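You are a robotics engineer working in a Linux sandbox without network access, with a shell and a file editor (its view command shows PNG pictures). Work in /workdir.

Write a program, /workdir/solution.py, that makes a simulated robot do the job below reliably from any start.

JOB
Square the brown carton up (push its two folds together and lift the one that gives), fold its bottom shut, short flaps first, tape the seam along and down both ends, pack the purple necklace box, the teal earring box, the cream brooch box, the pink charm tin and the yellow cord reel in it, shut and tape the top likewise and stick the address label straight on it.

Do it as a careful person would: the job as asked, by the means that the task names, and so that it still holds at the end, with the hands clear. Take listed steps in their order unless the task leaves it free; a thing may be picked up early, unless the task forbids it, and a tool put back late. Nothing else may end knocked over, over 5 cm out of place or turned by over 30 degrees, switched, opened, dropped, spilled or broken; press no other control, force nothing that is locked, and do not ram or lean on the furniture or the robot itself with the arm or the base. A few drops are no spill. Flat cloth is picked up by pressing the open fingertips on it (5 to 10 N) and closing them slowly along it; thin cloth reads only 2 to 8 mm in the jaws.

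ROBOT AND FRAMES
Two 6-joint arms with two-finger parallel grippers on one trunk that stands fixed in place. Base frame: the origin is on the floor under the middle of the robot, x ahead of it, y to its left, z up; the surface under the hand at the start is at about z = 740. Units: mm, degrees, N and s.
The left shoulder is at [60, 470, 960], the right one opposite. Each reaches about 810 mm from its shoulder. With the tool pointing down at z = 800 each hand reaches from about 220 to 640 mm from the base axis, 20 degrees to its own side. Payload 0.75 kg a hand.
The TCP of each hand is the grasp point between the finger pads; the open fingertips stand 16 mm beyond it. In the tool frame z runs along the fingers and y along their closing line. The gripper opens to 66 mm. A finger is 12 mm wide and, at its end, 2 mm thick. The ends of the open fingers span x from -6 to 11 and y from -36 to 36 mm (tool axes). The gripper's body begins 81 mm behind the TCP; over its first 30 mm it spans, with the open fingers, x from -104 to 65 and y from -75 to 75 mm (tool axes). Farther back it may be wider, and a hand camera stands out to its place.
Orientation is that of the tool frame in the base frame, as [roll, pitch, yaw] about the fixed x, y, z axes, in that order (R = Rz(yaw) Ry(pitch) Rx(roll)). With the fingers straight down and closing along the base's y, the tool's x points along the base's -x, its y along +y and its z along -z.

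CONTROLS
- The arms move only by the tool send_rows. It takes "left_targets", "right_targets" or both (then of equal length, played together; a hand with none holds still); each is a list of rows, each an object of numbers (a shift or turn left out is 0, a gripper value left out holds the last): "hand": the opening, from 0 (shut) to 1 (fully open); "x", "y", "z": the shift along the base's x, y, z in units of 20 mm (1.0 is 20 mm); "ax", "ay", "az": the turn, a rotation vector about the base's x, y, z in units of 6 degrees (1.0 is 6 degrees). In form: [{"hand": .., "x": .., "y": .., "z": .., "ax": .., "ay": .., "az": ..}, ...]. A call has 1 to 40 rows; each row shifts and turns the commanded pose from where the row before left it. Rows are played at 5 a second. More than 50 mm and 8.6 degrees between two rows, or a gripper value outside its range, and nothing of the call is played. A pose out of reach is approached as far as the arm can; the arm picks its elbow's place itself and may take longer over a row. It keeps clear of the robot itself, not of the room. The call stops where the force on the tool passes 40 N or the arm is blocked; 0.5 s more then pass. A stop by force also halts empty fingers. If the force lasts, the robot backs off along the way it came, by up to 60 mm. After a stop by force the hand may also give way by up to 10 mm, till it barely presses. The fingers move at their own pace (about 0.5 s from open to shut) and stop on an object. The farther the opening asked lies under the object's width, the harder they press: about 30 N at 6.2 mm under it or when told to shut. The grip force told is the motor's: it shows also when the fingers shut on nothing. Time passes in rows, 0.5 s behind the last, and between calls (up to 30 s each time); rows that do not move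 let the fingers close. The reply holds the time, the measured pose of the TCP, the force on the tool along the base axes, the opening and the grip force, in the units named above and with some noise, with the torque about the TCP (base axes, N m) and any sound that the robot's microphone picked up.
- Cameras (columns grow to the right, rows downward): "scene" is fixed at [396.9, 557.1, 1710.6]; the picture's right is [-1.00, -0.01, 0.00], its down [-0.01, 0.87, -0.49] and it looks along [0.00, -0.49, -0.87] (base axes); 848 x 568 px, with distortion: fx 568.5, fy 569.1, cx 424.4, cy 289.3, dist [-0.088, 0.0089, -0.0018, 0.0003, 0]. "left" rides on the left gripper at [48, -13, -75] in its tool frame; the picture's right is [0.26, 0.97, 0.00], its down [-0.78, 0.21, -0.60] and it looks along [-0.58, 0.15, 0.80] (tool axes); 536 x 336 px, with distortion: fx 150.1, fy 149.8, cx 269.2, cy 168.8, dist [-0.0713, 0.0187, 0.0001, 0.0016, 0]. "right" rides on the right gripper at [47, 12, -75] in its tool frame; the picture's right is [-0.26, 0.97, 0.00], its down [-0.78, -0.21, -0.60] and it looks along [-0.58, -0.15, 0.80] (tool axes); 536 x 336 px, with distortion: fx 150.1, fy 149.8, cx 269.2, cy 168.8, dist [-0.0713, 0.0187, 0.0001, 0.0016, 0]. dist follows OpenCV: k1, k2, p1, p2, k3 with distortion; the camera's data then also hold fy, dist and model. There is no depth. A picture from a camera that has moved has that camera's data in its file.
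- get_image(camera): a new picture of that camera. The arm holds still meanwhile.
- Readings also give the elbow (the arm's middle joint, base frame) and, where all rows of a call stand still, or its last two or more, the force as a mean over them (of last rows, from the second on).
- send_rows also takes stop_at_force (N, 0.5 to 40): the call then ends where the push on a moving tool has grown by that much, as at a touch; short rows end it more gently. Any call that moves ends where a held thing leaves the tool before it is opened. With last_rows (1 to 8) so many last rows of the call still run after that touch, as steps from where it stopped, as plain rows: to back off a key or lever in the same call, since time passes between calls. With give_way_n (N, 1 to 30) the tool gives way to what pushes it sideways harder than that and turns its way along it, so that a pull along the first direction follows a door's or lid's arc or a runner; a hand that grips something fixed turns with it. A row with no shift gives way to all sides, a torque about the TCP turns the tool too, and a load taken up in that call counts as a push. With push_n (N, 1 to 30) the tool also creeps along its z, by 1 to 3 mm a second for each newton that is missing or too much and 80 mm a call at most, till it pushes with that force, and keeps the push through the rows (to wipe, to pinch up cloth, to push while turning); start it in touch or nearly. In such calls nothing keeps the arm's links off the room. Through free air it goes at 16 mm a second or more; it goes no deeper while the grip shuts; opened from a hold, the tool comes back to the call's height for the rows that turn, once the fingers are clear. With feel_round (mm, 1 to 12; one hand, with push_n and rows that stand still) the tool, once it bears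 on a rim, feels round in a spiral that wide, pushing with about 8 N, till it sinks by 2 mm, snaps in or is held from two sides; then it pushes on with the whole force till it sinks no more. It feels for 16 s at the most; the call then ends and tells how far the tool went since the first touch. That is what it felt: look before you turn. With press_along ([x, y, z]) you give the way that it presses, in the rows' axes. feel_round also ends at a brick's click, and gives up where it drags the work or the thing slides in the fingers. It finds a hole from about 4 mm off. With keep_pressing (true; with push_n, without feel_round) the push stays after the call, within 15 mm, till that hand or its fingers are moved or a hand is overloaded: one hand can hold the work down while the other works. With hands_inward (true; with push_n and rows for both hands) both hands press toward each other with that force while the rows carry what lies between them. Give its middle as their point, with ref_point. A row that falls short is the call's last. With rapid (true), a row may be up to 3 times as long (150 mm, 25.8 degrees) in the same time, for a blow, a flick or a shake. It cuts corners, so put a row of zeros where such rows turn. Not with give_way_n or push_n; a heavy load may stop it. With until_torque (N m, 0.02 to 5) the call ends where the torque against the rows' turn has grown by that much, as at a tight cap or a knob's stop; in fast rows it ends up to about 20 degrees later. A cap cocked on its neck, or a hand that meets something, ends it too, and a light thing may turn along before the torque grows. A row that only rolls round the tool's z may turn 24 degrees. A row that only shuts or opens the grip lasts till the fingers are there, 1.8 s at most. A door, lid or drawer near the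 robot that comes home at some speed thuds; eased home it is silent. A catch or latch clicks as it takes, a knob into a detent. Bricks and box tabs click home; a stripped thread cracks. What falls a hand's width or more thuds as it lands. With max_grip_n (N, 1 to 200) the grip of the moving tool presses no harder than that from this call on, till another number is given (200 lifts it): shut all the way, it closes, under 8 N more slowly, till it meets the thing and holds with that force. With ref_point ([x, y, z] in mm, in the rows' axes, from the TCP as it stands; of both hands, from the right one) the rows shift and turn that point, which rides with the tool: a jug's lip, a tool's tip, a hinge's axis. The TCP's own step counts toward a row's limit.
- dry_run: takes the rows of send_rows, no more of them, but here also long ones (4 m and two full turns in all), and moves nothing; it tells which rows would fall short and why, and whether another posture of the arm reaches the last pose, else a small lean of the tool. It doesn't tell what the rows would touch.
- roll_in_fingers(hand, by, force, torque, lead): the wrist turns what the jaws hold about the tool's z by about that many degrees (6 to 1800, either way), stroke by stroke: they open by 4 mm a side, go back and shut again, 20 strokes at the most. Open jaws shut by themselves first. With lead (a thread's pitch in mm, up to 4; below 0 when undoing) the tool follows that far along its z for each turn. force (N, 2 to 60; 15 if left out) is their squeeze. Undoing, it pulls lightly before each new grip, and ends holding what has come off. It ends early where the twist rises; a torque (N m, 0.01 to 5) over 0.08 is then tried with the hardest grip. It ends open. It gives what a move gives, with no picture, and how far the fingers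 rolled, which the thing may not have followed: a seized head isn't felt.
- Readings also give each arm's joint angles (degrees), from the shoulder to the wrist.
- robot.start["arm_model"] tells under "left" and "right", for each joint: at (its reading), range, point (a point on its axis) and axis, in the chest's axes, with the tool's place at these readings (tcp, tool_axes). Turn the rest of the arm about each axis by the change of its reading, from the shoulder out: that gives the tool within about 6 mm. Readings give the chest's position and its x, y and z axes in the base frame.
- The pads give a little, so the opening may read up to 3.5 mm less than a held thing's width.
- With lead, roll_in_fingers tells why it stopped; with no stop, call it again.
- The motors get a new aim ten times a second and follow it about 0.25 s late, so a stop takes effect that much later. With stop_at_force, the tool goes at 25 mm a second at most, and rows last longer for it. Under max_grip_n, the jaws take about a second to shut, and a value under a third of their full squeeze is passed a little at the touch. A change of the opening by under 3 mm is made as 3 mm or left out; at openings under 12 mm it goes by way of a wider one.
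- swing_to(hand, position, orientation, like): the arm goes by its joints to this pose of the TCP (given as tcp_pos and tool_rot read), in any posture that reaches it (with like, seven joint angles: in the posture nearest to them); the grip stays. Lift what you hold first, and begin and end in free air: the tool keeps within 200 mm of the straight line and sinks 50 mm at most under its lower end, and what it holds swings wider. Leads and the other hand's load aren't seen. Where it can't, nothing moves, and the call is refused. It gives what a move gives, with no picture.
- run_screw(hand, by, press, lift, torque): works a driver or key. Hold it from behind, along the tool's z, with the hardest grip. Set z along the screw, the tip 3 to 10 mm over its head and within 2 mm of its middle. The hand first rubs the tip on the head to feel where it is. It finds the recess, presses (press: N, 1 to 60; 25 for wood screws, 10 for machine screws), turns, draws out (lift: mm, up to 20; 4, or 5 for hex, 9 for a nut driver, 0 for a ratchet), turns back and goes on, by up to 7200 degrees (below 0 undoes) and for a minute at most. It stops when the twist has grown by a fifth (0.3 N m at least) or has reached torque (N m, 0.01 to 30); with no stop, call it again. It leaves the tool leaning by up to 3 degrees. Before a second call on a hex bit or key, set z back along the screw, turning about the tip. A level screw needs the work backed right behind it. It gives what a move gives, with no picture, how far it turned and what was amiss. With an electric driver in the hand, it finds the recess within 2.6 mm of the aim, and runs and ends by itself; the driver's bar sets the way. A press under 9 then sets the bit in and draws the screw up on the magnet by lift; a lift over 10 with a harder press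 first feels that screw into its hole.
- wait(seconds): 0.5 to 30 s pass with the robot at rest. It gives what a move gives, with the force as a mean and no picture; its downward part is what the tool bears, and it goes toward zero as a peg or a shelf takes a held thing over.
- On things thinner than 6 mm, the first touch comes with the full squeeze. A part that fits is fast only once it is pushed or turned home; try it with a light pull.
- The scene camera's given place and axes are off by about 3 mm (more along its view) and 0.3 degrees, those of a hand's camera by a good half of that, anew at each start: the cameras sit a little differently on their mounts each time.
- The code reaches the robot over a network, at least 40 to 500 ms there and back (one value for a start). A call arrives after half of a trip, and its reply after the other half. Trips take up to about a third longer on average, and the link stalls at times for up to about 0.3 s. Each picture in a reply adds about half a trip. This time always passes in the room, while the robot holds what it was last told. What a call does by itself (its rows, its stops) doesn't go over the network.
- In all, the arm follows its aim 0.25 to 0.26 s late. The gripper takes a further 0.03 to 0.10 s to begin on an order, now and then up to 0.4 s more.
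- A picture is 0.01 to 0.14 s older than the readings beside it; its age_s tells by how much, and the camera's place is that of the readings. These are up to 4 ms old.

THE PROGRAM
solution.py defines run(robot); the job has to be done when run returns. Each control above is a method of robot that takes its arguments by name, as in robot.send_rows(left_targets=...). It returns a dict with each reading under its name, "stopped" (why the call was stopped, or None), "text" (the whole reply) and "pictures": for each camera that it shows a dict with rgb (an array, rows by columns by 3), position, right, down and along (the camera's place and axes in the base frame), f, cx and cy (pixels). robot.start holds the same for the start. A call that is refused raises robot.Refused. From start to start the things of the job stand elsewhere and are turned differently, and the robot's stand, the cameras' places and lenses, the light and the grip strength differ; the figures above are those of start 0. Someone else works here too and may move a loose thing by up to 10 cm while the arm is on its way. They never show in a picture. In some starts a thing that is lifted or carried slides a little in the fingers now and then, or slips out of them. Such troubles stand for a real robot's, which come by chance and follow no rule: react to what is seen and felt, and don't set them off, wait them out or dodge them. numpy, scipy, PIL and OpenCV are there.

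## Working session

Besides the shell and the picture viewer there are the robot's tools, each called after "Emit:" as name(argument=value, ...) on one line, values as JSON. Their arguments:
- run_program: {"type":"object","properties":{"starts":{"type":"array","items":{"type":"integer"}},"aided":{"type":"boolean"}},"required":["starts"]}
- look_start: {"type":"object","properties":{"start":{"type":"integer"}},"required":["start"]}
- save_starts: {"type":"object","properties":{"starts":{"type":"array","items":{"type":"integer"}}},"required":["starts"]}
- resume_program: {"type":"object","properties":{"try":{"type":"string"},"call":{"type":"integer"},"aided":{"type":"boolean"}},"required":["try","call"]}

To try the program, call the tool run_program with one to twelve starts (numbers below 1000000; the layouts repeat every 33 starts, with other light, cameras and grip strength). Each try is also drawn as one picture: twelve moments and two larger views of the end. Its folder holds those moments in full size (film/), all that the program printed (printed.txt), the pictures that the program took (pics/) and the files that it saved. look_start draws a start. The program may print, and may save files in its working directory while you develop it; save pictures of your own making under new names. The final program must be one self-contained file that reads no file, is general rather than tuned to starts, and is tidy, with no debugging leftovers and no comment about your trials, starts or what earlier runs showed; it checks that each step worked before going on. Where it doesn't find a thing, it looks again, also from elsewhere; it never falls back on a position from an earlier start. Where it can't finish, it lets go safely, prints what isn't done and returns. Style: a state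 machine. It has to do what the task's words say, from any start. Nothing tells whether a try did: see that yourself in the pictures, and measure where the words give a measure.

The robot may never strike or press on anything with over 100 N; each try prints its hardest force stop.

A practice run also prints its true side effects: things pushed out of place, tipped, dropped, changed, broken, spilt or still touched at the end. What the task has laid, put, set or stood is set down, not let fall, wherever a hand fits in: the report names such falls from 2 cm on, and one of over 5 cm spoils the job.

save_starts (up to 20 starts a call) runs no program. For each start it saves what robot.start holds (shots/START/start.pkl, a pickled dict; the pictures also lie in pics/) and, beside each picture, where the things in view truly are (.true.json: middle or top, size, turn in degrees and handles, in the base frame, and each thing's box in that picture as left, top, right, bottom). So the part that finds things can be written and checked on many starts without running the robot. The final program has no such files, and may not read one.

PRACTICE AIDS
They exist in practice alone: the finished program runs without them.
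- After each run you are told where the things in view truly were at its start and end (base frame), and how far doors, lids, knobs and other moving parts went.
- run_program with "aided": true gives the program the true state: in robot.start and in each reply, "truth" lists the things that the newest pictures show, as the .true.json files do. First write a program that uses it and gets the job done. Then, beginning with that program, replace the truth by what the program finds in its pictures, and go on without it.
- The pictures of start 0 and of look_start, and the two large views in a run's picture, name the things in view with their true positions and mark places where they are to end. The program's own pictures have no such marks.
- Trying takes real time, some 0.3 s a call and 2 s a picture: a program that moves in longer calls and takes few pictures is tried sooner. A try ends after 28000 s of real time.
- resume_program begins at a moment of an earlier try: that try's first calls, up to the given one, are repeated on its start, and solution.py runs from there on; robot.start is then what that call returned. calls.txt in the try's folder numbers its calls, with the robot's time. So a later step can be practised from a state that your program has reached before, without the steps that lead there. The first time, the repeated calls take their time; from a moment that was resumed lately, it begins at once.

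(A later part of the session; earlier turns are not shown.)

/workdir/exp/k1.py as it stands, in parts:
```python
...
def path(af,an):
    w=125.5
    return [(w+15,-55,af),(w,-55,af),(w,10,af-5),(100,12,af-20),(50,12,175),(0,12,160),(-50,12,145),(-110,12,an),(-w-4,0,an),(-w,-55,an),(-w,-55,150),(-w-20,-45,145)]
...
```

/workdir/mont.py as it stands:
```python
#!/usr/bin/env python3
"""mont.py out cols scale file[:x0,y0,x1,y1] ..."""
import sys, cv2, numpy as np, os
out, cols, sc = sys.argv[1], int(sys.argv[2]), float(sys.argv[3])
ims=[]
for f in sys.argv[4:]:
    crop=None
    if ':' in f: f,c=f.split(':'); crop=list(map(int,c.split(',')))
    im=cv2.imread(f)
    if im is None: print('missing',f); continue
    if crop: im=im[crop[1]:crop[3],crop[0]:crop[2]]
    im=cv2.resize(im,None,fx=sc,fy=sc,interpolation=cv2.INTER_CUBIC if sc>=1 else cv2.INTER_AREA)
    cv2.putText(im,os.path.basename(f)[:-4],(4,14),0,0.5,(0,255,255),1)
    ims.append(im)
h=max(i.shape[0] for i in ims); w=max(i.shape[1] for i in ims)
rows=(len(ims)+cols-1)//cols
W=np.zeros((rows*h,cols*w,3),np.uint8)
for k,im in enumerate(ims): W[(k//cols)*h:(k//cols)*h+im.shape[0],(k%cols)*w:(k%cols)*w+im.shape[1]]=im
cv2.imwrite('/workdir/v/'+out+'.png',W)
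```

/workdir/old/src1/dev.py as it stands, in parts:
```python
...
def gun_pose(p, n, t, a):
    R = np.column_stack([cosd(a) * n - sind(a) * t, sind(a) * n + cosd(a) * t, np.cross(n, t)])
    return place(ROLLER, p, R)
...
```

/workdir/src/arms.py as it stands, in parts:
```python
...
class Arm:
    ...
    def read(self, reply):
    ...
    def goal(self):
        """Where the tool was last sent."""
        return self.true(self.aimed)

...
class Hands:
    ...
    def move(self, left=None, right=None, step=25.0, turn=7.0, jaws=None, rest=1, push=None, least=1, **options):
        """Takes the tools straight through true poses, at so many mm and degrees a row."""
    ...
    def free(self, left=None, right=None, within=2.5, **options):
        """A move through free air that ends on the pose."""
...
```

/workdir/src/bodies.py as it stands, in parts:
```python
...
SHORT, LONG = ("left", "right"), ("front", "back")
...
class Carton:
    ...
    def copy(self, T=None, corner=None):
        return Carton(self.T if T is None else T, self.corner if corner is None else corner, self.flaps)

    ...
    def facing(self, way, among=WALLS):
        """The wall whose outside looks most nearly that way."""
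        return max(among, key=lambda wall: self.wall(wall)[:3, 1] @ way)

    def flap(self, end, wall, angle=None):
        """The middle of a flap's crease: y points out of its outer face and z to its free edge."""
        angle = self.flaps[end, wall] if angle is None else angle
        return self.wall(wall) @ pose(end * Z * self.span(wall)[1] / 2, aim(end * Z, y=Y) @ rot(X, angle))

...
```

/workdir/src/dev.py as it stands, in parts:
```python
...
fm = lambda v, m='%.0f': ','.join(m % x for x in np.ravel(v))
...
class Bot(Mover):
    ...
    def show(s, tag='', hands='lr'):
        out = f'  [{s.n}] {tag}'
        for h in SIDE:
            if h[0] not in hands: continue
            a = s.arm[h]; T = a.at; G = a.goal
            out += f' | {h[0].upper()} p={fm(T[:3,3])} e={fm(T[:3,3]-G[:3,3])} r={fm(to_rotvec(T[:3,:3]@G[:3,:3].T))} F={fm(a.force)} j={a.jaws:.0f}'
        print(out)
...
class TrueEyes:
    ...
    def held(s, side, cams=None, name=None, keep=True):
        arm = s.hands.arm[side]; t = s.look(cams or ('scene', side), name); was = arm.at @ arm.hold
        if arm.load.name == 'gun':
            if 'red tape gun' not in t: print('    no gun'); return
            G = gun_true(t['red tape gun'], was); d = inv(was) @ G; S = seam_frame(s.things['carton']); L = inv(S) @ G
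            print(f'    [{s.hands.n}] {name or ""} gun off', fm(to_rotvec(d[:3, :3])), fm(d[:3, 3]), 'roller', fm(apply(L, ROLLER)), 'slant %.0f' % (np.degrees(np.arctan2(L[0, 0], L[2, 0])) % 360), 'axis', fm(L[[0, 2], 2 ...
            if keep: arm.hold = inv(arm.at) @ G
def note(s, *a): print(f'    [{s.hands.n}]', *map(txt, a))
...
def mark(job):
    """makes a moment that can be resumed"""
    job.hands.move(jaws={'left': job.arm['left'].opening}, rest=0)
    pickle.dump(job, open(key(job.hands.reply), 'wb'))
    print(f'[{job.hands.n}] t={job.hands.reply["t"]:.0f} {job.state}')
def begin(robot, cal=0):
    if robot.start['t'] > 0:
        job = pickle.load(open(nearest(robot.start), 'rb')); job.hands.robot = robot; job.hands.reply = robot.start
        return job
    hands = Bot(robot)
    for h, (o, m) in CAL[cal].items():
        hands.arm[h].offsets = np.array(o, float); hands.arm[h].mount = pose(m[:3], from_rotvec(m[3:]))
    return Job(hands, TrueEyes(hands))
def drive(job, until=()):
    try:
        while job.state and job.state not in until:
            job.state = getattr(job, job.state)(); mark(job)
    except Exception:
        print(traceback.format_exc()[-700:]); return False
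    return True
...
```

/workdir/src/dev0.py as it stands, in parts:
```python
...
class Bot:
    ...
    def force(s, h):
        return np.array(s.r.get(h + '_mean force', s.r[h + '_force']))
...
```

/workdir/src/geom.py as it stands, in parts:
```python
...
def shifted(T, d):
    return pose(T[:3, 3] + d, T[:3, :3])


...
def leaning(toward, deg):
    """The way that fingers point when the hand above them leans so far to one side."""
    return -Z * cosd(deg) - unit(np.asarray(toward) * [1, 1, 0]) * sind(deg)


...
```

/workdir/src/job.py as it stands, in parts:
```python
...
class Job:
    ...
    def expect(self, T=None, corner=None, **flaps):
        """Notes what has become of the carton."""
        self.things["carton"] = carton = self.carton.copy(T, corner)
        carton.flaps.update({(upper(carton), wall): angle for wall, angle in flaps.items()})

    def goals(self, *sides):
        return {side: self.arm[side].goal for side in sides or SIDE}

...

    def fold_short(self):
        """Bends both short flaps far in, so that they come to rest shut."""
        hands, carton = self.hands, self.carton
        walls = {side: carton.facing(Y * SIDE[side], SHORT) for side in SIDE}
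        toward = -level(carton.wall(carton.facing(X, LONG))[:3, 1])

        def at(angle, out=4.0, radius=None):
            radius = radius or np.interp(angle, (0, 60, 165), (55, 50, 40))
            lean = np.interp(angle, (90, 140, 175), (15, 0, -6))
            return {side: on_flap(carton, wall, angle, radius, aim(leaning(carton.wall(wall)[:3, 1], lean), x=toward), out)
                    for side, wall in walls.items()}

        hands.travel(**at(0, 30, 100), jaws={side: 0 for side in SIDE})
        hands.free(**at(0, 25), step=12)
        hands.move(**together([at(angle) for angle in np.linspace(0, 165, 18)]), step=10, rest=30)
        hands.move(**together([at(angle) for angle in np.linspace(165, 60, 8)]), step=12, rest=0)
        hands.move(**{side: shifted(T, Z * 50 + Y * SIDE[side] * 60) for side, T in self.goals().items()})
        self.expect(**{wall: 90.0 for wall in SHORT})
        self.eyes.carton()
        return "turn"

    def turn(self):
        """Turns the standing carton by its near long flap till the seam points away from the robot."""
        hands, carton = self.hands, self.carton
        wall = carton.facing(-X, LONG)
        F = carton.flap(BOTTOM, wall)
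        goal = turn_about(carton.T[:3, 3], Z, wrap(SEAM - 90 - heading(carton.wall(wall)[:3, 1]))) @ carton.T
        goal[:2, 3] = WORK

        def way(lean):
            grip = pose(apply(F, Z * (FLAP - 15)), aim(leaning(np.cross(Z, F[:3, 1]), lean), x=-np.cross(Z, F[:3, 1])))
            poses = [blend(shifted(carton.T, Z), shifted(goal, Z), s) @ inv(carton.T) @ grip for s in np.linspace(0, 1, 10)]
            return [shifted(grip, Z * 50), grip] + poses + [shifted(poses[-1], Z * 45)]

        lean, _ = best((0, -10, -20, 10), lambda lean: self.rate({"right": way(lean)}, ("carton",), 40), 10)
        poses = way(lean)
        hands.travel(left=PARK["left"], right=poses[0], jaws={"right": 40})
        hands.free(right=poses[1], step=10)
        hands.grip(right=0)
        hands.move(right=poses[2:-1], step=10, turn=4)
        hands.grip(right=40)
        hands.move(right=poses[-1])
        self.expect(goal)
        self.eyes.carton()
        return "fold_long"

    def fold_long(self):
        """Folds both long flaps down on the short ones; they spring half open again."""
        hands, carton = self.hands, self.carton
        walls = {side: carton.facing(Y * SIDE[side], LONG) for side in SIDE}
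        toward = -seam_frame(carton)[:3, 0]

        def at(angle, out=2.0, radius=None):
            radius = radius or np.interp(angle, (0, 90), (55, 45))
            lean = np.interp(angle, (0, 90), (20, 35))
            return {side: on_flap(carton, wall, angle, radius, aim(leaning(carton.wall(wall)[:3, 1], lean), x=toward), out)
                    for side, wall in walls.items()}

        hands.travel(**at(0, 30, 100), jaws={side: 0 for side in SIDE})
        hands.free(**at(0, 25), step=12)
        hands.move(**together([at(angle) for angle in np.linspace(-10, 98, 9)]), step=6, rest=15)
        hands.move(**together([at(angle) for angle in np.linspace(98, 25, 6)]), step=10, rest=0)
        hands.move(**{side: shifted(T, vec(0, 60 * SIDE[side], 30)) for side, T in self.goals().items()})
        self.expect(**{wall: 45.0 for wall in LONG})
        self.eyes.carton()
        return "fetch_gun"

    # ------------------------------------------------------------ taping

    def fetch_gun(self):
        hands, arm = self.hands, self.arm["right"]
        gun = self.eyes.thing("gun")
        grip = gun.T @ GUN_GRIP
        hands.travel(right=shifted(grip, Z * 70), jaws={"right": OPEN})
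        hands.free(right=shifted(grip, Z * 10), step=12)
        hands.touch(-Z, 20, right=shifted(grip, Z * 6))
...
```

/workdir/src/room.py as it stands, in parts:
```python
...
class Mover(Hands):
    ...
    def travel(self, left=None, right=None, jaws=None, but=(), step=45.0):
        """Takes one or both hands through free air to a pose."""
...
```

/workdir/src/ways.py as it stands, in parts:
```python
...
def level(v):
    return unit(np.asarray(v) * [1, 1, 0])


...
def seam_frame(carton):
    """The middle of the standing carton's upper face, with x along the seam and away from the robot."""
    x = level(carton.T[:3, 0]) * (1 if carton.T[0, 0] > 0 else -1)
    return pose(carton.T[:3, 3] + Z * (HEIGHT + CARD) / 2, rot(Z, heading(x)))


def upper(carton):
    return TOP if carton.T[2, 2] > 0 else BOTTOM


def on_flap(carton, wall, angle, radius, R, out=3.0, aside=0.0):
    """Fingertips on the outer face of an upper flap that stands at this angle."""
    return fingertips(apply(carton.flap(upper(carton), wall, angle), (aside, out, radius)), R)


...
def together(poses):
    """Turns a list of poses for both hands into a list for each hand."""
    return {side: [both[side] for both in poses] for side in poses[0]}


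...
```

View /workdir/v/m.png

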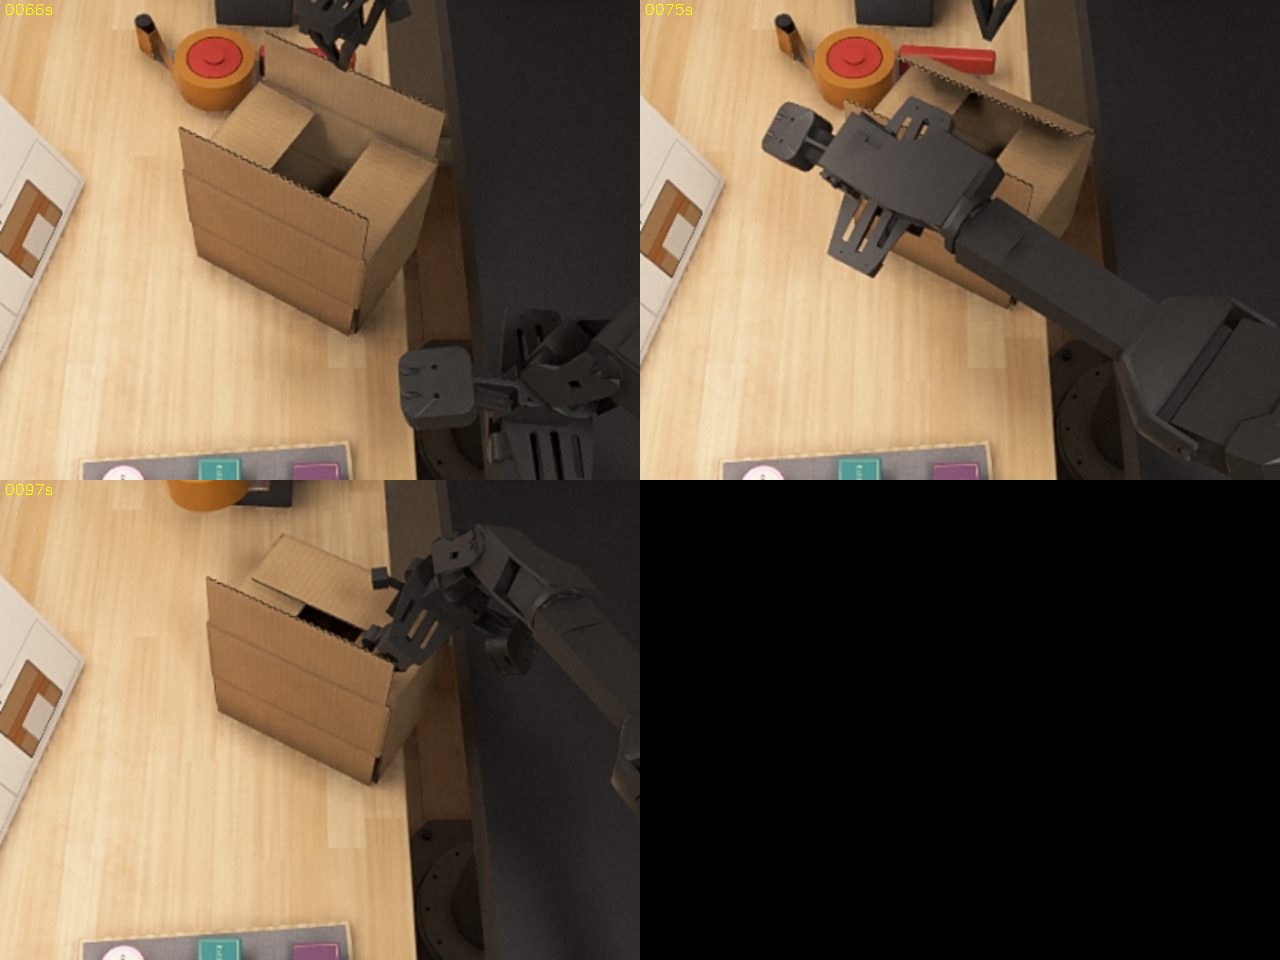

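```bash
cd /workdir; cat > solution.py <<'E'
import sys; sys.path[:0]=['/workdir/src','/workdir/exp']
from dev import *
def run(robot):
    self=j=begin(robot)
    hands, carton = self.hands, self.carton
    walls = {side: carton.facing(Y * SIDE[side], LONG) for side in SIDE}
    toward = -seam_frame(carton)[:3, 0]
    def at(angle, out=2.0, radius=None):
        radius = radius or np.interp(angle, (0, 90), (55, 45))
        lean = np.interp(angle, (0, 90), (20, 35))
        return {side: on_flap(carton, wall, angle, radius, aim(leaning(carton.wall(wall)[:3, 1], lean), x=toward), out)
                for side, wall in walls.items()}
    hands.travel(**at(0, 30, 100), jaws={side: 0 for side in SIDE}); hands.show()
    hands.free(**at(0, 25), step=12); hands.show()
    for a in (-10,0,8,16,24,35,50,70):
        hands.move(**at(a),step=6); hands.show(a); j.eyes.carton(('scene',) if a!=8 else ('scene','left','right'),keep=False)
E
```

```text
(no output)
```

Emit:
resume_program(try="062_start0", call=67, aided=true)

```text
start 0: the program ran to its end; ended at 180 s after 21 calls; force stops 0; side effects: order carton back bottom is still touched; order carton front bottom is still touched; picture: runs/063_start0/film.png
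truly, at the start (base frame, mm): brown carton middle [484.0, 89.0, 742.0], turned -87.0 degrees; purple necklace box middle [355.0, 327.0, 765.0], turned 92.0 degrees; teal earring box middle [459.0, 288.0, 767.0], turned 92.0 degrees; cream brooch box middle [451.0, 381.0, 766.0], turned 92.0 degrees; pink charm tin middle [558.0, 296.0, 768.0], turned 95.0 degrees; yellow cord reel middle [551.0, 390.0, 769.0], turned 95.0 degrees; address label middle [405.0, -452.0, 815.0], turned -93.0 degrees; brown carton back bottom flap middle [402.0, -65.0, 751.0], turned to 0.0 degrees (shut 90.0, open 0.0); brown carton back wall middle [491.0, -61.0, 751.0], turned to 178.0 degrees (shut 90.0, open 0.0); brown carton front bottom flap middle [396.0, 85.0, 742.0], turned to 0.0 degrees (shut 90.0, open 0.0); brown carton left bottom flap middle [398.0, 120.0, 748.0], turned to 0.0 degrees (shut 90.0, open 0.0); brown carton back top flap middle [580.0, -57.0, 751.0], turned to 0.0 degrees (shut 90.0, open 0.0); brown carton left wall middle [483.0, 124.0, 748.0], turned to 2.0 degrees (shut 90.0, open 0.0); red tape gun middle [450.0, -293.0, 769.0], turned -3.0 degrees; grey project board middle [460.0, 336.0, 745.0], turned 95.0 degrees; brown carton front top flap middle [573.0, 92.0, 742.0], turned to 0.0 degrees (shut 90.0, open 0.0)
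truly, at the end (base frame, mm): brown carton middle [309.0, -107.0, 866.0], turned -31.0 degrees; purple necklace box middle [355.0, 327.0, 765.0], turned 92.0 degrees; brown carton inside top [348.0, -41.0, 911.0], turned -31.0 degrees; teal earring box middle [459.0, 288.0, 767.0], turned 92.0 degrees; cream brooch box middle [451.0, 381.0, 766.0], turned 92.0 degrees; pink charm tin middle [558.0, 296.0, 768.0], turned 95.0 degrees; yellow cord reel middle [551.0, 390.0, 769.0], turned 95.0 degrees; address label middle [405.0, -452.0, 815.0], turned -93.0 degrees; brown carton back bottom flap middle [390.0, 15.0, 954.0], turned to 11.8 degrees (shut 90.0, open 0.0); brown carton front bottom flap middle [328.0, -75.0, 928.0], turned to 72.8 degrees (shut 90.0, open 0.0); brown carton back wall middle [394.0, 21.0, 866.0], turned to 92.6 degrees (shut 90.0, open 0.0); brown carton left bottom flap middle [287.0, -6.0, 910.0], turned to 95.3 degrees (shut 90.0, open 0.0); brown carton right bottom flap middle [415.0, -79.0, 911.0], turned to 93.3 degrees (shut 90.0, open 0.0); brown carton left wall middle [256.0, 15.0, 866.0], turned to 87.4 degrees (shut 90.0, open 0.0); brown carton back top flap middle [395.0, 23.0, 778.0], turned to -2.2 degrees (shut 90.0, open 0.0); brown carton front top flap middle [311.0, -104.0, 778.0], turned to 4.8 degrees (shut 90.0, open 0.0)
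truly, parts that move: brown carton back bottom flap turns from 90 (shut) to 0 (open) degrees: 0 at the start, 0 to 18.8 on the way, 11.8 at the end; brown carton back wall turns from 90 (shut) to 0 (open) degrees: 178 at the start, 90.6 to 178 on the way, 92.6 at the end; brown carton front bottom flap turns from 90 (shut) to 0 (open) degrees: 0 at the start, -0.3 to 72.8 on the way, 72.8 at the end; brown carton left bottom flap turns from 90 (shut) to 0 (open) degrees: 0 at the start, 0 to 95.5 on the way, 95.3 at the end; brown carton back top flap turns from 90 (shut) to 0 (open) degrees: 0 at the start, -2.3 to 0.6 on the way, -2.2 at the end; brown carton left wall turns from 90 (shut) to 0 (open) degrees: 2 at the start, 2 to 89.4 on the way, 87.4 at the end; brown carton front top flap turns from 90 (shut) to 0 (open) degrees: 0 at the start, 0 to 8.2 on the way, 4.8 at the end; brown carton right bottom flap turns from 90 (shut) to 0 (open) degrees: 93.5 at the start, 93.3 to 93.5 on the way, 93.3 at the end
  [68]  | L p=423,75,1033 e=-2,1,1 r=0,-0,0 F=-19,17,-8 j=0 | R p=305,-114,1032 e=-0,2,-0 r=-0,0,-0 F=10,13,2 j=0
  [70]  | L p=422,70,988 e=-1,-0,1 r=-0,-0,-0 F=5,-5,2 j=0 | R p=308,-110,988 e=0,1,1 r=-0,0,-0 F=1,-0,6 j=0
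  [71] -10 | L p=417,57,985 e=1,-2,-1 r=-0,-0,-0 F=-15,15,-5 j=0 | R p=316,-97,989 e=1,3,3 r=0,-0,-0 F=-8,-12,-4 j=0
    [72]  c=365,-20,866 x=-0.86,0.51,0.00 z=0.00,0.00,-1.00 th=87.4 B=-0,95,0,93 T=1,0,0,0 off 0/0
  [73] 0 | L p=412,49,986 e=2,-1,-1 r=-0,-0,0 F=-18,18,-7 j=0 | R p=320,-88,989 e=1,3,3 r=-0,-0,-0 F=-7,-12,-4 j=0
    [74]  c=365,-20,866 x=-0.86,0.51,0.00 z=0.00,0.00,-1.00 th=87.4 B=-0,95,0,93 T=1,0,0,0 off 0/0
  [75] 8 | L p=411,46,986 e=4,2,0 r=0,-0,0 F=3,0,5 j=0 | R p=324,-82,990 e=1,3,4 r=0,-0,-0 F=-6,-9,1 j=0
    [78]  c=366,-20,867 x=-0.86,0.51,0.00 z=-0.00,-0.00,-1.00 th=87.4 B=5,95,4,93 T=1,0,0,0 off 1/0
  [79] 16 | L p=410,43,980 e=6,5,-4 r=1,-0,1 F=8,-1,8 j=0 | R p=327,-77,988 e=-0,2,4 r=-0,0,-0 F=-10,-15,-0 j=0
    [80]  c=366,-20,866 x=-0.86,0.51,-0.00 z=0.00,-0.00,-1.00 th=87.4 B=11,95,8,93 T=1,0,1,0 off 1/0
  [81] 24 | L p=409,40,977 e=8,7,-3 r=1,-1,0 F=8,1,9 j=0 | R p=330,-72,986 e=0,2,6 r=0,-0,0 F=-2,-4,7 j=0
    [82]  c=366,-20,866 x=-0.86,0.51,-0.00 z=0.00,-0.00,-1.00 th=87.4 B=18,95,13,93 T=1,0,1,0 off 1/0
  [83] 35 | L p=407,34,972 e=11,8,-2 r=1,-1,1 F=12,-2,11 j=0 | R p=333,-67,978 e=-1,0,4 r=-0,-0,0 F=-2,-4,10 j=0
    [84]  c=363,-24,866 x=-0.86,0.51,-0.00 z=0.00,0.00,-1.00 th=87.4 B=32,95,16,93 T=4,0,-2,0 off 4/0
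  [85] 50 | L p=405,29,963 e=13,10,-1 r=1,-1,1 F=6,6,9 j=0 | R p=336,-60,965 e=-2,-0,1 r=-1,0,0 F=0,-4,8 j=0
    [86]  c=360,-29,866 x=-0.86,0.52,0.00 z=0.00,0.00,-1.00 th=87.4 B=52,95,19,93 T=8,0,-2,0 off 10/1
  [87] 70 | L p=401,23,948 e=12,9,-0 r=1,-1,1 F=7,3,9 j=0 | R p=340,-53,952 e=-1,1,4 r=-0,0,-0 F=-1,-2,9 j=0
    [88]  c=352,-43,866 x=-0.86,0.52,-0.00 z=0.00,0.00,-1.00 th=87.4 B=73,95,12,93 T=5,0,-2,0 off 26/1
```

```bash
cd /workdir/src; python3 - <<'E'
s=open('job.py').read()
a=s.index("    def fold_short(self):"); b=s.index("    def turn(self):")
s=s[:a]+'''    def fold(self, walls, axes, most, force, hold):
        """Each hand pushes one of two facing flaps in: level till both lean, so that neither shoves the carton, then down."""
        hands, carton = self.hands, self.carton

        def at(angle, out=3.0, radius=None):
            radius = radius or np.interp(angle, (0, 25, 45, 90, 165), (42, 46, 57, 48, 40))
            return {side: on_flap(carton, wall, angle, radius, axes(side, angle), out) for side, wall in walls.items()}

        def sweep(start, end, **options):
            hands.move(**together([at(angle) for angle in np.linspace(start, end, 2 + abs(end - start) // 12)]), **options)

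        inward = {side: -carton.wall(wall)[:3, 1] for side, wall in walls.items()}
        hands.travel(**at(0, 30, 100), jaws={side: 0 for side in SIDE})
        hands.free(**at(0, 22), step=12)
        hands.move(**at(0), step=8, rest=0)
        sweep(0, 45, step=6, push={side: way * force for side, way in inward.items()})
        strayed = sum(arm.at[:3, 3] - arm.goal[:3, 3] for arm in self.arm.values()) @ inward["left"] / 2
        self.note("strayed", strayed, {s: a.at[:3, 3] - a.goal[:3, 3] for s, a in self.arm.items()})
        carton = carton.copy(shifted(carton.T, inward["left"] * strayed))
        sweep(45, most, step=8, push={side: -carton.flap(upper(carton), wall, most)[:3, 1] * force for side, wall in walls.items()}, rest=hold)
        sweep(most, round(most * 0.3), step=12, push={side: 0 * Z for side in SIDE}, rest=0)
        hands.move(**{side: shifted(T, Z * 50 - inward[side] * 60) for side, T in self.goals().items()})

    def fold_short(self):
        """Bends both short flaps far in, so that they come to rest shut."""
        carton = self.carton
        walls = {side: carton.facing(Y * SIDE[side], SHORT) for side in SIDE}
        toward = -level(carton.wall(carton.facing(X, LONG))[:3, 1])
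        self.fold(walls, lambda side, angle: aim(leaning(carton.wall(walls[side])[:3, 1], np.interp(angle, (90, 140, 175), (15, 0, -6))), x=toward), 165, 3, 30)
        self.expect(**{wall: 90.0 for wall in SHORT})
        self.eyes.carton()
        return "turn"

'''+s[b:]
a=s.index("    def fold_long(self):"); b=s.index("    # ------------------------------------------------------------ taping")
s=s[:a]+'''    def fold_long(self):
        """Folds both long flaps down on the short ones; they spring half open again."""
        carton = self.carton
        walls = {side: carton.facing(Y * SIDE[side], LONG) for side in SIDE}
        toward = -seam_frame(carton)[:3, 0]
        self.fold(walls, lambda side, angle: aim(leaning(carton.wall(walls[side])[:3, 1], np.interp(angle, (0, 90), (20, 35))), x=toward), 96, 4.5, 15)
        self.expect(**{wall: 45.0 for wall in LONG})
        self.eyes.carton()
        return "fetch_gun"

'''+s[b:]
open('job.py','w').write(s)
E
cd /workdir; cat > solution.py <<'E'
import sys; sys.path[:0]=['/workdir/src','/workdir/exp']
from dev import *
def run(robot):
    j=begin(robot); drive(j,('flip',))
E
```

```text
(no output)
```

Emit:
resume_program(try="062_start0", call=67, aided=true)

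```text
start 0: the program ran to its end; ended at 347 s after 99 calls; force stops 0; side effects: none; picture: runs/064_start0/film.png
truly, at the start (base frame, mm): brown carton middle [484.0, 89.0, 742.0], turned -87.0 degrees; purple necklace box middle [355.0, 327.0, 765.0], turned 92.0 degrees; teal earring box middle [459.0, 288.0, 767.0], turned 92.0 degrees; cream brooch box middle [451.0, 381.0, 766.0], turned 92.0 degrees; pink charm tin middle [558.0, 296.0, 768.0], turned 95.0 degrees; yellow cord reel middle [551.0, 390.0, 769.0], turned 95.0 degrees; address label middle [405.0, -452.0, 815.0], turned -93.0 degrees; brown carton back bottom flap middle [402.0, -65.0, 751.0], turned to 0.0 degrees (shut 90.0, open 0.0); brown carton back wall middle [491.0, -61.0, 751.0], turned to 178.0 degrees (shut 90.0, open 0.0); brown carton front bottom flap middle [396.0, 85.0, 742.0], turned to 0.0 degrees (shut 90.0, open 0.0); brown carton left bottom flap middle [398.0, 120.0, 748.0], turned to 0.0 degrees (shut 90.0, open 0.0); brown carton back top flap middle [580.0, -57.0, 751.0], turned to 0.0 degrees (shut 90.0, open 0.0); brown carton left wall middle [483.0, 124.0, 748.0], turned to 2.0 degrees (shut 90.0, open 0.0); red tape gun middle [450.0, -293.0, 769.0], turned -3.0 degrees; grey project board middle [460.0, 336.0, 745.0], turned 95.0 degrees; brown carton front top flap middle [573.0, 92.0, 742.0], turned to 0.0 degrees (shut 90.0, open 0.0)
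truly, at the end (base frame, mm): brown carton middle [316.0, -93.0, 866.0], turned -30.0 degrees; purple necklace box middle [355.0, 327.0, 765.0], turned 92.0 degrees; brown carton inside top [355.0, -27.0, 911.0], turned -30.0 degrees; teal earring box middle [459.0, 288.0, 767.0], turned 92.0 degrees; cream brooch box middle [451.0, 381.0, 766.0], turned 92.0 degrees; pink charm tin middle [558.0, 296.0, 768.0], turned 95.0 degrees; yellow cord reel middle [551.0, 390.0, 769.0], turned 95.0 degrees; address label middle [405.0, -452.0, 815.0], turned -93.0 degrees; red tape gun middle [454.0, -286.0, 769.0], turned -5.0 degrees; label feeder middle [431.0, -453.0, 777.0], turned -93.0 degrees; brown carton front top flap middle [317.0, -93.0, 778.0], turned to 0.1 degrees (shut 90.0, open 0.0); brown carton right wall middle [453.0, -85.0, 866.0], turned to 88.5 degrees (shut 90.0, open 0.0); brown carton right top flap middle [453.0, -85.0, 782.0], turned to 0.1 degrees (shut 90.0, open 0.0); brown carton right bottom flap middle [421.0, -65.0, 911.0], turned to 93.3 degrees (shut 90.0, open 0.0); brown carton front bottom flap middle [332.0, -67.0, 940.0], turned to 53.3 degrees (shut 90.0, open 0.0); brown carton back bottom flap middle [382.0, 11.0, 940.0], turned to 53.4 degrees (shut 90.0, open 0.0)
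truly, parts that move: brown carton back bottom flap turns from 90 (shut) to 0 (open) degrees: 0 at the start, 0 to 90.5 on the way, 53.4 at the end; brown carton back wall turns from 90 (shut) to 0 (open) degrees: 178 at the start, 91.4 to 178 on the way, 91.5 at the end; brown carton front bottom flap turns from 90 (shut) to 0 (open) degrees: 0 at the start, -0.3 to 90.4 on the way, 53.3 at the end; brown carton left bottom flap turns from 90 (shut) to 0 (open) degrees: 0 at the start, 0 to 95.3 on the way, 95.3 at the end; brown carton back top flap turns from 90 (shut) to 0 (open) degrees: 0 at the start, -0.2 to 1.8 on the way, 1.8 at the end; brown carton left wall turns from 90 (shut) to 0 (open) degrees: 2 at the start, 2 to 88.6 on the way, 88.5 at the end; brown carton front top flap turns from 90 (shut) to 0 (open) degrees: 0 at the start, 0 to 0.9 on the way, 0.1 at the end; brown carton right bottom flap turns from 90 (shut) to 0 (open) degrees: 93.4 at the start, 93.3 to 93.4 on the way, 93.3 at the end
oll ((125.5, -58, 202),) 0.0,0.0,0.0 0
    [110]  gun off -0,0,0 -0,0,-0 roller 127,0,-59 slant 202 axis 1,-0 j=22
    [111] roll () -2.6,1.5,-0.0 0
    [112]  gun off 0,-0,0 -0,-1,0 roller 126,-0,-58 slant 202 axis 1,0 j=22
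    [113] roll () -5.2,3.1,-0.0 0
    [114]  gun off 1,-0,1 -0,1,1 roller 127,1,-61 slant 200 axis 1,0 j=22
    [115] roll () -7.7,4.6,-0.0 0
    [116]  gun off 0,0,2 -0,1,-0 roller 126,2,-62 slant 199 axis 2,-0 j=22
    [117] roll () -10.3,6.1,-0.0 0
    [118]  gun off 1,0,4 -1,3,-1 roller 127,4,-66 slant 197 axis 2,-0 j=22
    [119] roll () -12.9,7.6,-0.0 0
    [120]  gun off 1,-0,6 -1,4,0 roller 126,4,-68 slant 195 axis 3,-0 j=22
    [121] roll () -15.5,9.2,-0.0 0
    [122]  gun off -1,-1,7 -1,5,-0 roller 127,2,-70 slant 194 axis 5,-0 j=22
    [123] roll ((125.5, -5, 200),) -15.5,9.2,-0.0 2
    [124]  gun off -1,-1,7 -2,6,1 roller 128,3,-15 slant 192 axis 6,-0 j=22
    [125] roll () 0.0,0.0,0.0 0
    [126]  gun off -2,-0,6 -0,5,0 roller 141,-1,-10 slant 194 axis 3,-1 j=22
    [127] roll ((105.5, 12, 190),) 0.0,0.0,0.0 0
    [128]  gun off 1,0,5 -2,5,1 roller 123,-0,6 slant 185 axis -1,0 j=22
    [129] roll () -0.0,-0.0,-14.0 0
    [130]  gun off 1,0,5 -1,5,1 roller 126,-6,-3 slant 185 axis -1,1 j=22
    [131] heard: snap
    [131] roll ((20, 12, 172),) -0.0,-0.0,-14.0 0
    [132]  gun off -4,-11,-0 -4,2,11 roller 18,-46,14 slant 173 axis 2,13 j=22
    [139]  gun off -6,-12,-1 -4,2,11 roller 17,-50,15 slant 173 axis 5,14 j=21
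    [141] roll ((-109.5, 12, 130),) -0.0,-0.0,-14.0 0
    [142]  gun off 1,-25,-3 -12,1,20 roller -142,-83,12 slant 134 axis -18,18 j=22
    [143] roll () 0.0,0.0,0.0 0
    [144]  gun off 2,-25,-3 -12,1,20 roller -140,-78,18 slant 134 axis -19,16 j=22
    [145] roll ((-125.5, -12, 128),) 0.0,0.0,0.0 0
    [146]  gun off 1,-25,-3 -12,2,20 roller -155,-77,1 slant 132 axis -19,15 j=22
    [147] roll () 5.2,-3.1,0.0 0
    [148]  gun off 1,-25,-4 -12,1,19 roller -148,-75,-3 slant 133 axis -20,15 j=22
    [149] roll ((-125.5, -60, 128),) 5.2,-3.1,0.0 0
    [150]  gun off 1,-25,-3 -12,1,19 roller -146,-77,-47 slant 133 axis -20,15 j=22
    [151] roll ((-125.5, -58, 146),) 5.2,-3.1,0.0 0
    [152]  gun off 3,-27,-4 -14,-2,22 roller -152,-81,-36 slant 152 axis -16,21 j=22
    [153] roll ((-160.5, 50, 150),) 0.0,0.0,0.0 0
    [154]  gun off 2,-27,-4 -13,-1,22 roller -191,-81,75 slant 155 axis -14,22 j=22
[156] t=325 return_gun
    [160]  gun off -8,7,3 0,3,-12 roller 356,-147,-99 slant 100 axis 3,56 j=22
[166] t=347 flip
```

```bash
cd /workdir; head -16 runs/064_start0/printed.txt; cd runs/064_start0; python3 /workdir/mont.py m 3 1.7 0122s.png:270,100,520,330 0124s.png:270,100,520,330 0126s.png:270,100,520,330 0128s.png:270,100,520,330 0130s.png:270,100,520,330 0132s.png:270,100,520,330
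```

```text
    [73] strayed -5.4 {l:7.5,5.1,0.7 r:-0.6,3.3,3.4}
    [77]  c=360,-29,866 x=-0.86,0.52,0.00 z=-0.00,-0.00,-1.00 th=87.4 B=50,95,43,93 T=1,0,0,0 off 10/0
[78] t=180 fetch_gun
    [94]  gun off -1,6,-0 3,3,-4 roller 362,-150,-10 slant 97 axis 5,57 j=22
[95] t=207 hold_flaps
    [99]  c=359,-29,867 x=-0.86,0.51,-0.00 z=0.00,-0.00,-1.00 th=87.4 B=90,95,90,93 T=1,0,0,0 off 1/0
[100] t=222 tape
    [103]  gun off -1,1,-1 2,-2,2 roller 150,1,40 slant 191 axis 1,-1 j=22
    [108]  gun off 1,0,0 1,-0,-0 roller 142,3,-52 slant 201 axis -0,-0 j=22
    [109] roll ((125.5, -58, 202),) 0.0,0.0,0.0 0
    [110]  gun off -0,0,0 -0,0,-0 roller 127,0,-59 slant 202 axis 1,-0 j=22
    [111] roll () -2.6,1.5,-0.0 0
    [112]  gun off 0,-0,0 -0,-1,0 roller 126,-0,-58 slant 202 axis 1,0 j=22
    [113] roll () -5.2,3.1,-0.0 0
    [114]  gun off 1,-0,1 -0,1,1 roller 127,1,-61 slant 200 axis 1,0 j=22
    [115] roll () -7.7,4.6,-0.0 0
```

View /workdir/v/m.png

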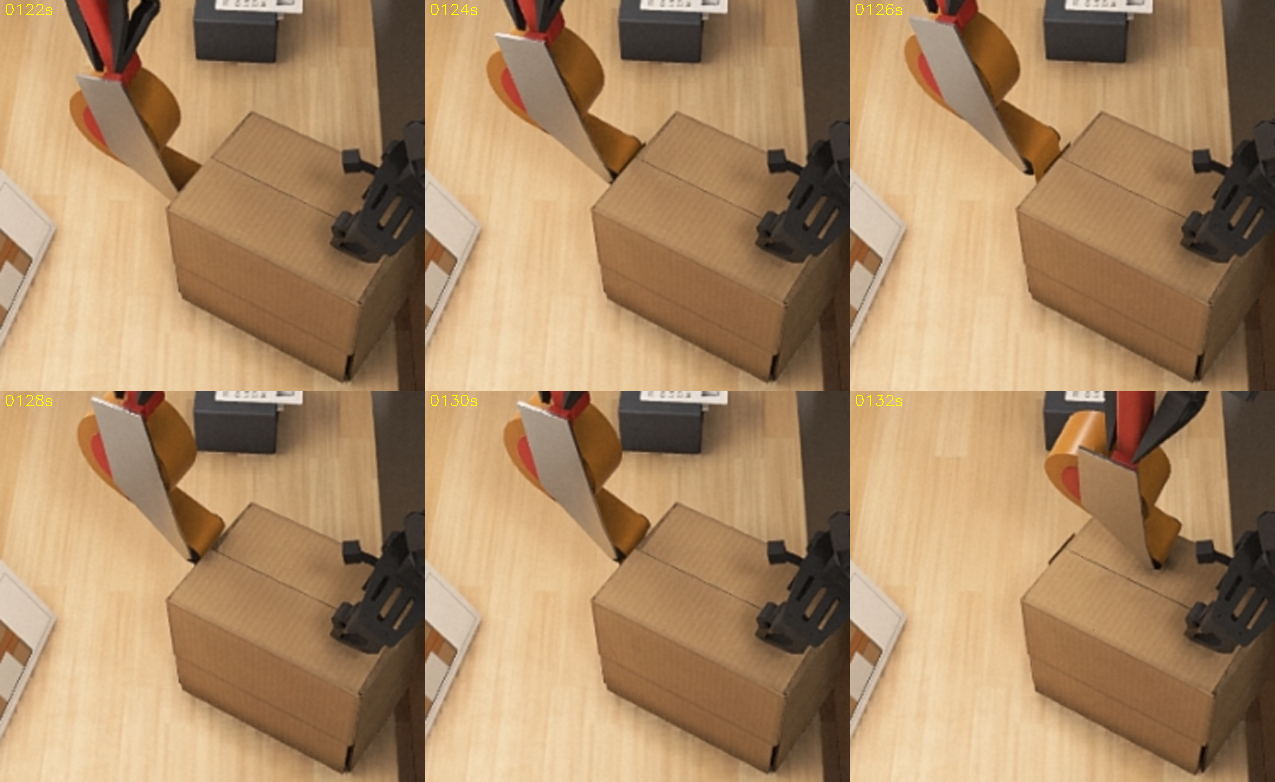

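```bash
cd /workdir; cat > solution.py <<'E'
import sys; sys.path[:0]=['/workdir/src','/workdir/exp']
from dev import *
def run(robot):
    j=begin(robot)
    hands,eyes,arm=j.hands,j.eyes,j.arm['right']; S=seam_frame(j.carton); u=S[:3,0]; W=125.5
    P=lambda a,h,s: gun_pose(S,a,h,s)@inv(arm.hold)
    hands.travel(right=P(W+30,40,190),step=25); eyes.held('right',('scene',))
    hands.free(right=P(W+14,-55,202),step=12); eyes.held('right'); mark(j)
    print('q',fm(arm.q))
    for f in (0,5,10,15,10,5,0):
        hands.move(right=P(W,-55,202),push=dict(right=-u*f),step=4,least=2,rest=3)
        print(f,'F %.1f'%(arm.force@u),'T %.2f'%(arm.torque@S[:3,1]),'dq',fm(arm.q-arm.aimed,'%.1f'),'j %.1f g %.0f'%(arm.jaws,arm.squeeze),'rip',hands.heard['rip'])
        eyes.held('right',('scene','right') if f in(0,15) else ('scene',),keep=False)
    hands.move(right=P(W+14,-55,202),step=4); eyes.held('right',keep=False)
E
```

```text
(no output)
```

Emit:
resume_program(try="064_start0", call=100, aided=true)

```text
start 0: the program ran to its end; ended at 254 s after 26 calls; force stops 0; side effects: order carton back bottom is still touched; order carton front bottom is still touched; order gun is still touched; picture: runs/065_start0/film.png
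truly, at the start (base frame, mm): brown carton middle [484.0, 89.0, 742.0], turned -87.0 degrees; purple necklace box middle [355.0, 327.0, 765.0], turned 92.0 degrees; teal earring box middle [459.0, 288.0, 767.0], turned 92.0 degrees; cream brooch box middle [451.0, 381.0, 766.0], turned 92.0 degrees; pink charm tin middle [558.0, 296.0, 768.0], turned 95.0 degrees; yellow cord reel middle [551.0, 390.0, 769.0], turned 95.0 degrees; address label middle [405.0, -452.0, 815.0], turned -93.0 degrees; brown carton back bottom flap middle [402.0, -65.0, 751.0], turned to 0.0 degrees (shut 90.0, open 0.0); brown carton back wall middle [491.0, -61.0, 751.0], turned to 178.0 degrees (shut 90.0, open 0.0); brown carton front bottom flap middle [396.0, 85.0, 742.0], turned to 0.0 degrees (shut 90.0, open 0.0); brown carton left bottom flap middle [398.0, 120.0, 748.0], turned to 0.0 degrees (shut 90.0, open 0.0); brown carton back top flap middle [580.0, -57.0, 751.0], turned to 0.0 degrees (shut 90.0, open 0.0); brown carton left wall middle [483.0, 124.0, 748.0], turned to 2.0 degrees (shut 90.0, open 0.0); red tape gun middle [450.0, -293.0, 769.0], turned -3.0 degrees; grey project board middle [460.0, 336.0, 745.0], turned 95.0 degrees; brown carton front top flap middle [573.0, 92.0, 742.0], turned to 0.0 degrees (shut 90.0, open 0.0)
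truly, at the end (base frame, mm): brown carton middle [318.0, -93.0, 866.0], turned -30.0 degrees; purple necklace box middle [355.0, 327.0, 765.0], turned 92.0 degrees; brown carton inside top [356.0, -27.0, 911.0], turned -30.0 degrees; teal earring box middle [459.0, 288.0, 767.0], turned 92.0 degrees; cream brooch box middle [451.0, 381.0, 766.0], turned 92.0 degrees; pink charm tin middle [558.0, 296.0, 768.0], turned 95.0 degrees; yellow cord reel middle [551.0, 390.0, 769.0], turned 95.0 degrees; address label middle [405.0, -452.0, 815.0], turned -93.0 degrees; brown carton left bottom flap middle [295.0, 7.0, 910.0], turned to 95.3 degrees (shut 90.0, open 0.0); brown carton front bottom flap middle [337.0, -60.0, 917.0], turned to 90.4 degrees (shut 90.0, open 0.0); brown carton back bottom flap middle [381.0, 3.0, 917.0], turned to 89.8 degrees (shut 90.0, open 0.0); brown carton left wall middle [263.0, 28.0, 866.0], turned to 87.4 degrees (shut 90.0, open 0.0); red tape gun middle [567.0, -151.0, 976.0], turned 149.0 degrees; brown carton back wall middle [401.0, 36.0, 866.0], turned to 92.6 degrees (shut 90.0, open 0.0); brown carton right bottom flap middle [424.0, -65.0, 911.0], turned to 93.4 degrees (shut 90.0, open 0.0); brown carton left top flap middle [263.0, 28.0, 782.0], turned to 0.0 degrees (shut 90.0, open 0.0)
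truly, parts that move: brown carton back bottom flap turns from 90 (shut) to 0 (open) degrees: 0 at the start, 0 to 89.8 on the way, 89.8 at the end; brown carton back wall turns from 90 (shut) to 0 (open) degrees: 178 at the start, 92.5 to 178 on the way, 92.6 at the end; brown carton front bottom flap turns from 90 (shut) to 0 (open) degrees: 0 at the start, -0.3 to 90.4 on the way, 90.4 at the end; brown carton left bottom flap turns from 90 (shut) to 0 (open) degrees: 0 at the start, 0 to 95.3 on the way, 95.3 at the end; brown carton back top flap turns from 90 (shut) to 0 (open) degrees: 0 at the start, -0.2 to 0.3 on the way, -0.2 at the end; brown carton left wall turns from 90 (shut) to 0 (open) degrees: 2 at the start, 2 to 87.5 on the way, 87.4 at the end; brown carton front top flap turns from 90 (shut) to 0 (open) degrees: 0 at the start, 0 to 0.9 on the way, 0.8 at the end; brown carton right bottom flap turns from 90 (shut) to 0 (open) degrees: 93.4 at the start, 93.4 to 93.4 on the way, 93.4 at the end
    [102]  gun off -1,1,-1 2,-2,3 roller 150,1,40 slant 191 axis 1,-1 j=22
    [105]  gun off 2,-0,1 1,0,-0 roller 140,2,-59 slant 201 axis -2,1 j=22
[106] t=233 tape
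q 22,37,52,38,69,-37
0 F 16.4 T -0.36 dq 0.1,0.7,0.1,-0.7,-0.4,-0.1 j 21.8 g 30 rip 0
    [109]  gun off -2,-0,-0 0,-1,0 roller 127,-4,-62 slant 202 axis 2,0 j=22
5 F 16.4 T -0.58 dq 0.5,0.3,0.7,-0.5,-0.8,-0.9 j 21.8 g 31 rip 0
    [111]  gun off -0,0,1 -0,1,-0 roller 127,1,-65 slant 200 axis 1,0 j=22
10 F 8.2 T -0.83 dq 1.3,0.3,0.6,-0.5,-0.5,-1.3 j 21.8 g 30 rip 0
    [113]  gun off -1,-0,4 -1,3,-0 roller 129,1,-71 slant 197 axis 2,0 j=22
15 F 19.0 T -1.01 dq 2.1,0.2,0.7,-0.3,-0.4,-1.8 j 22.4 g 30 rip 0
    [116]  gun off -2,-0,7 -1,5,-0 roller 129,2,-74 slant 194 axis 5,-0 j=22
10 F 9.6 T -0.75 dq 2.0,0.2,0.6,-0.2,-0.3,-1.5 j 22.4 g 30 rip 0
    [118]  gun off -2,-0,7 -1,5,-0 roller 129,1,-74 slant 194 axis 5,-0 j=22
5 F 12.1 T 0.11 dq 1.4,0.2,0.7,0.2,-0.2,-0.3 j 22.4 g 30 rip 0
    [120]  gun off -1,-0,6 -1,5,-1 roller 127,2,-69 slant 197 axis 3,-0 j=22
0 F -0.4 T 0.11 dq 0.5,0.2,0.7,-0.1,-0.2,-0.1 j 22.1 g 30 rip 0
    [123]  gun off -2,0,6 -0,4,-0 roller 135,-1,-70 slant 197 axis 2,-0 j=22
    [126]  gun off -0,0,6 -0,4,-0 roller 153,2,-65 slant 196 axis 0,-0 j=22
```

```bash
cd /workdir/runs/065_start0; python3 /workdir/mont.py m 2 1.2 0105r.png 0109r.png 0116r.png 0126r.png
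```

```text
(no output)
```

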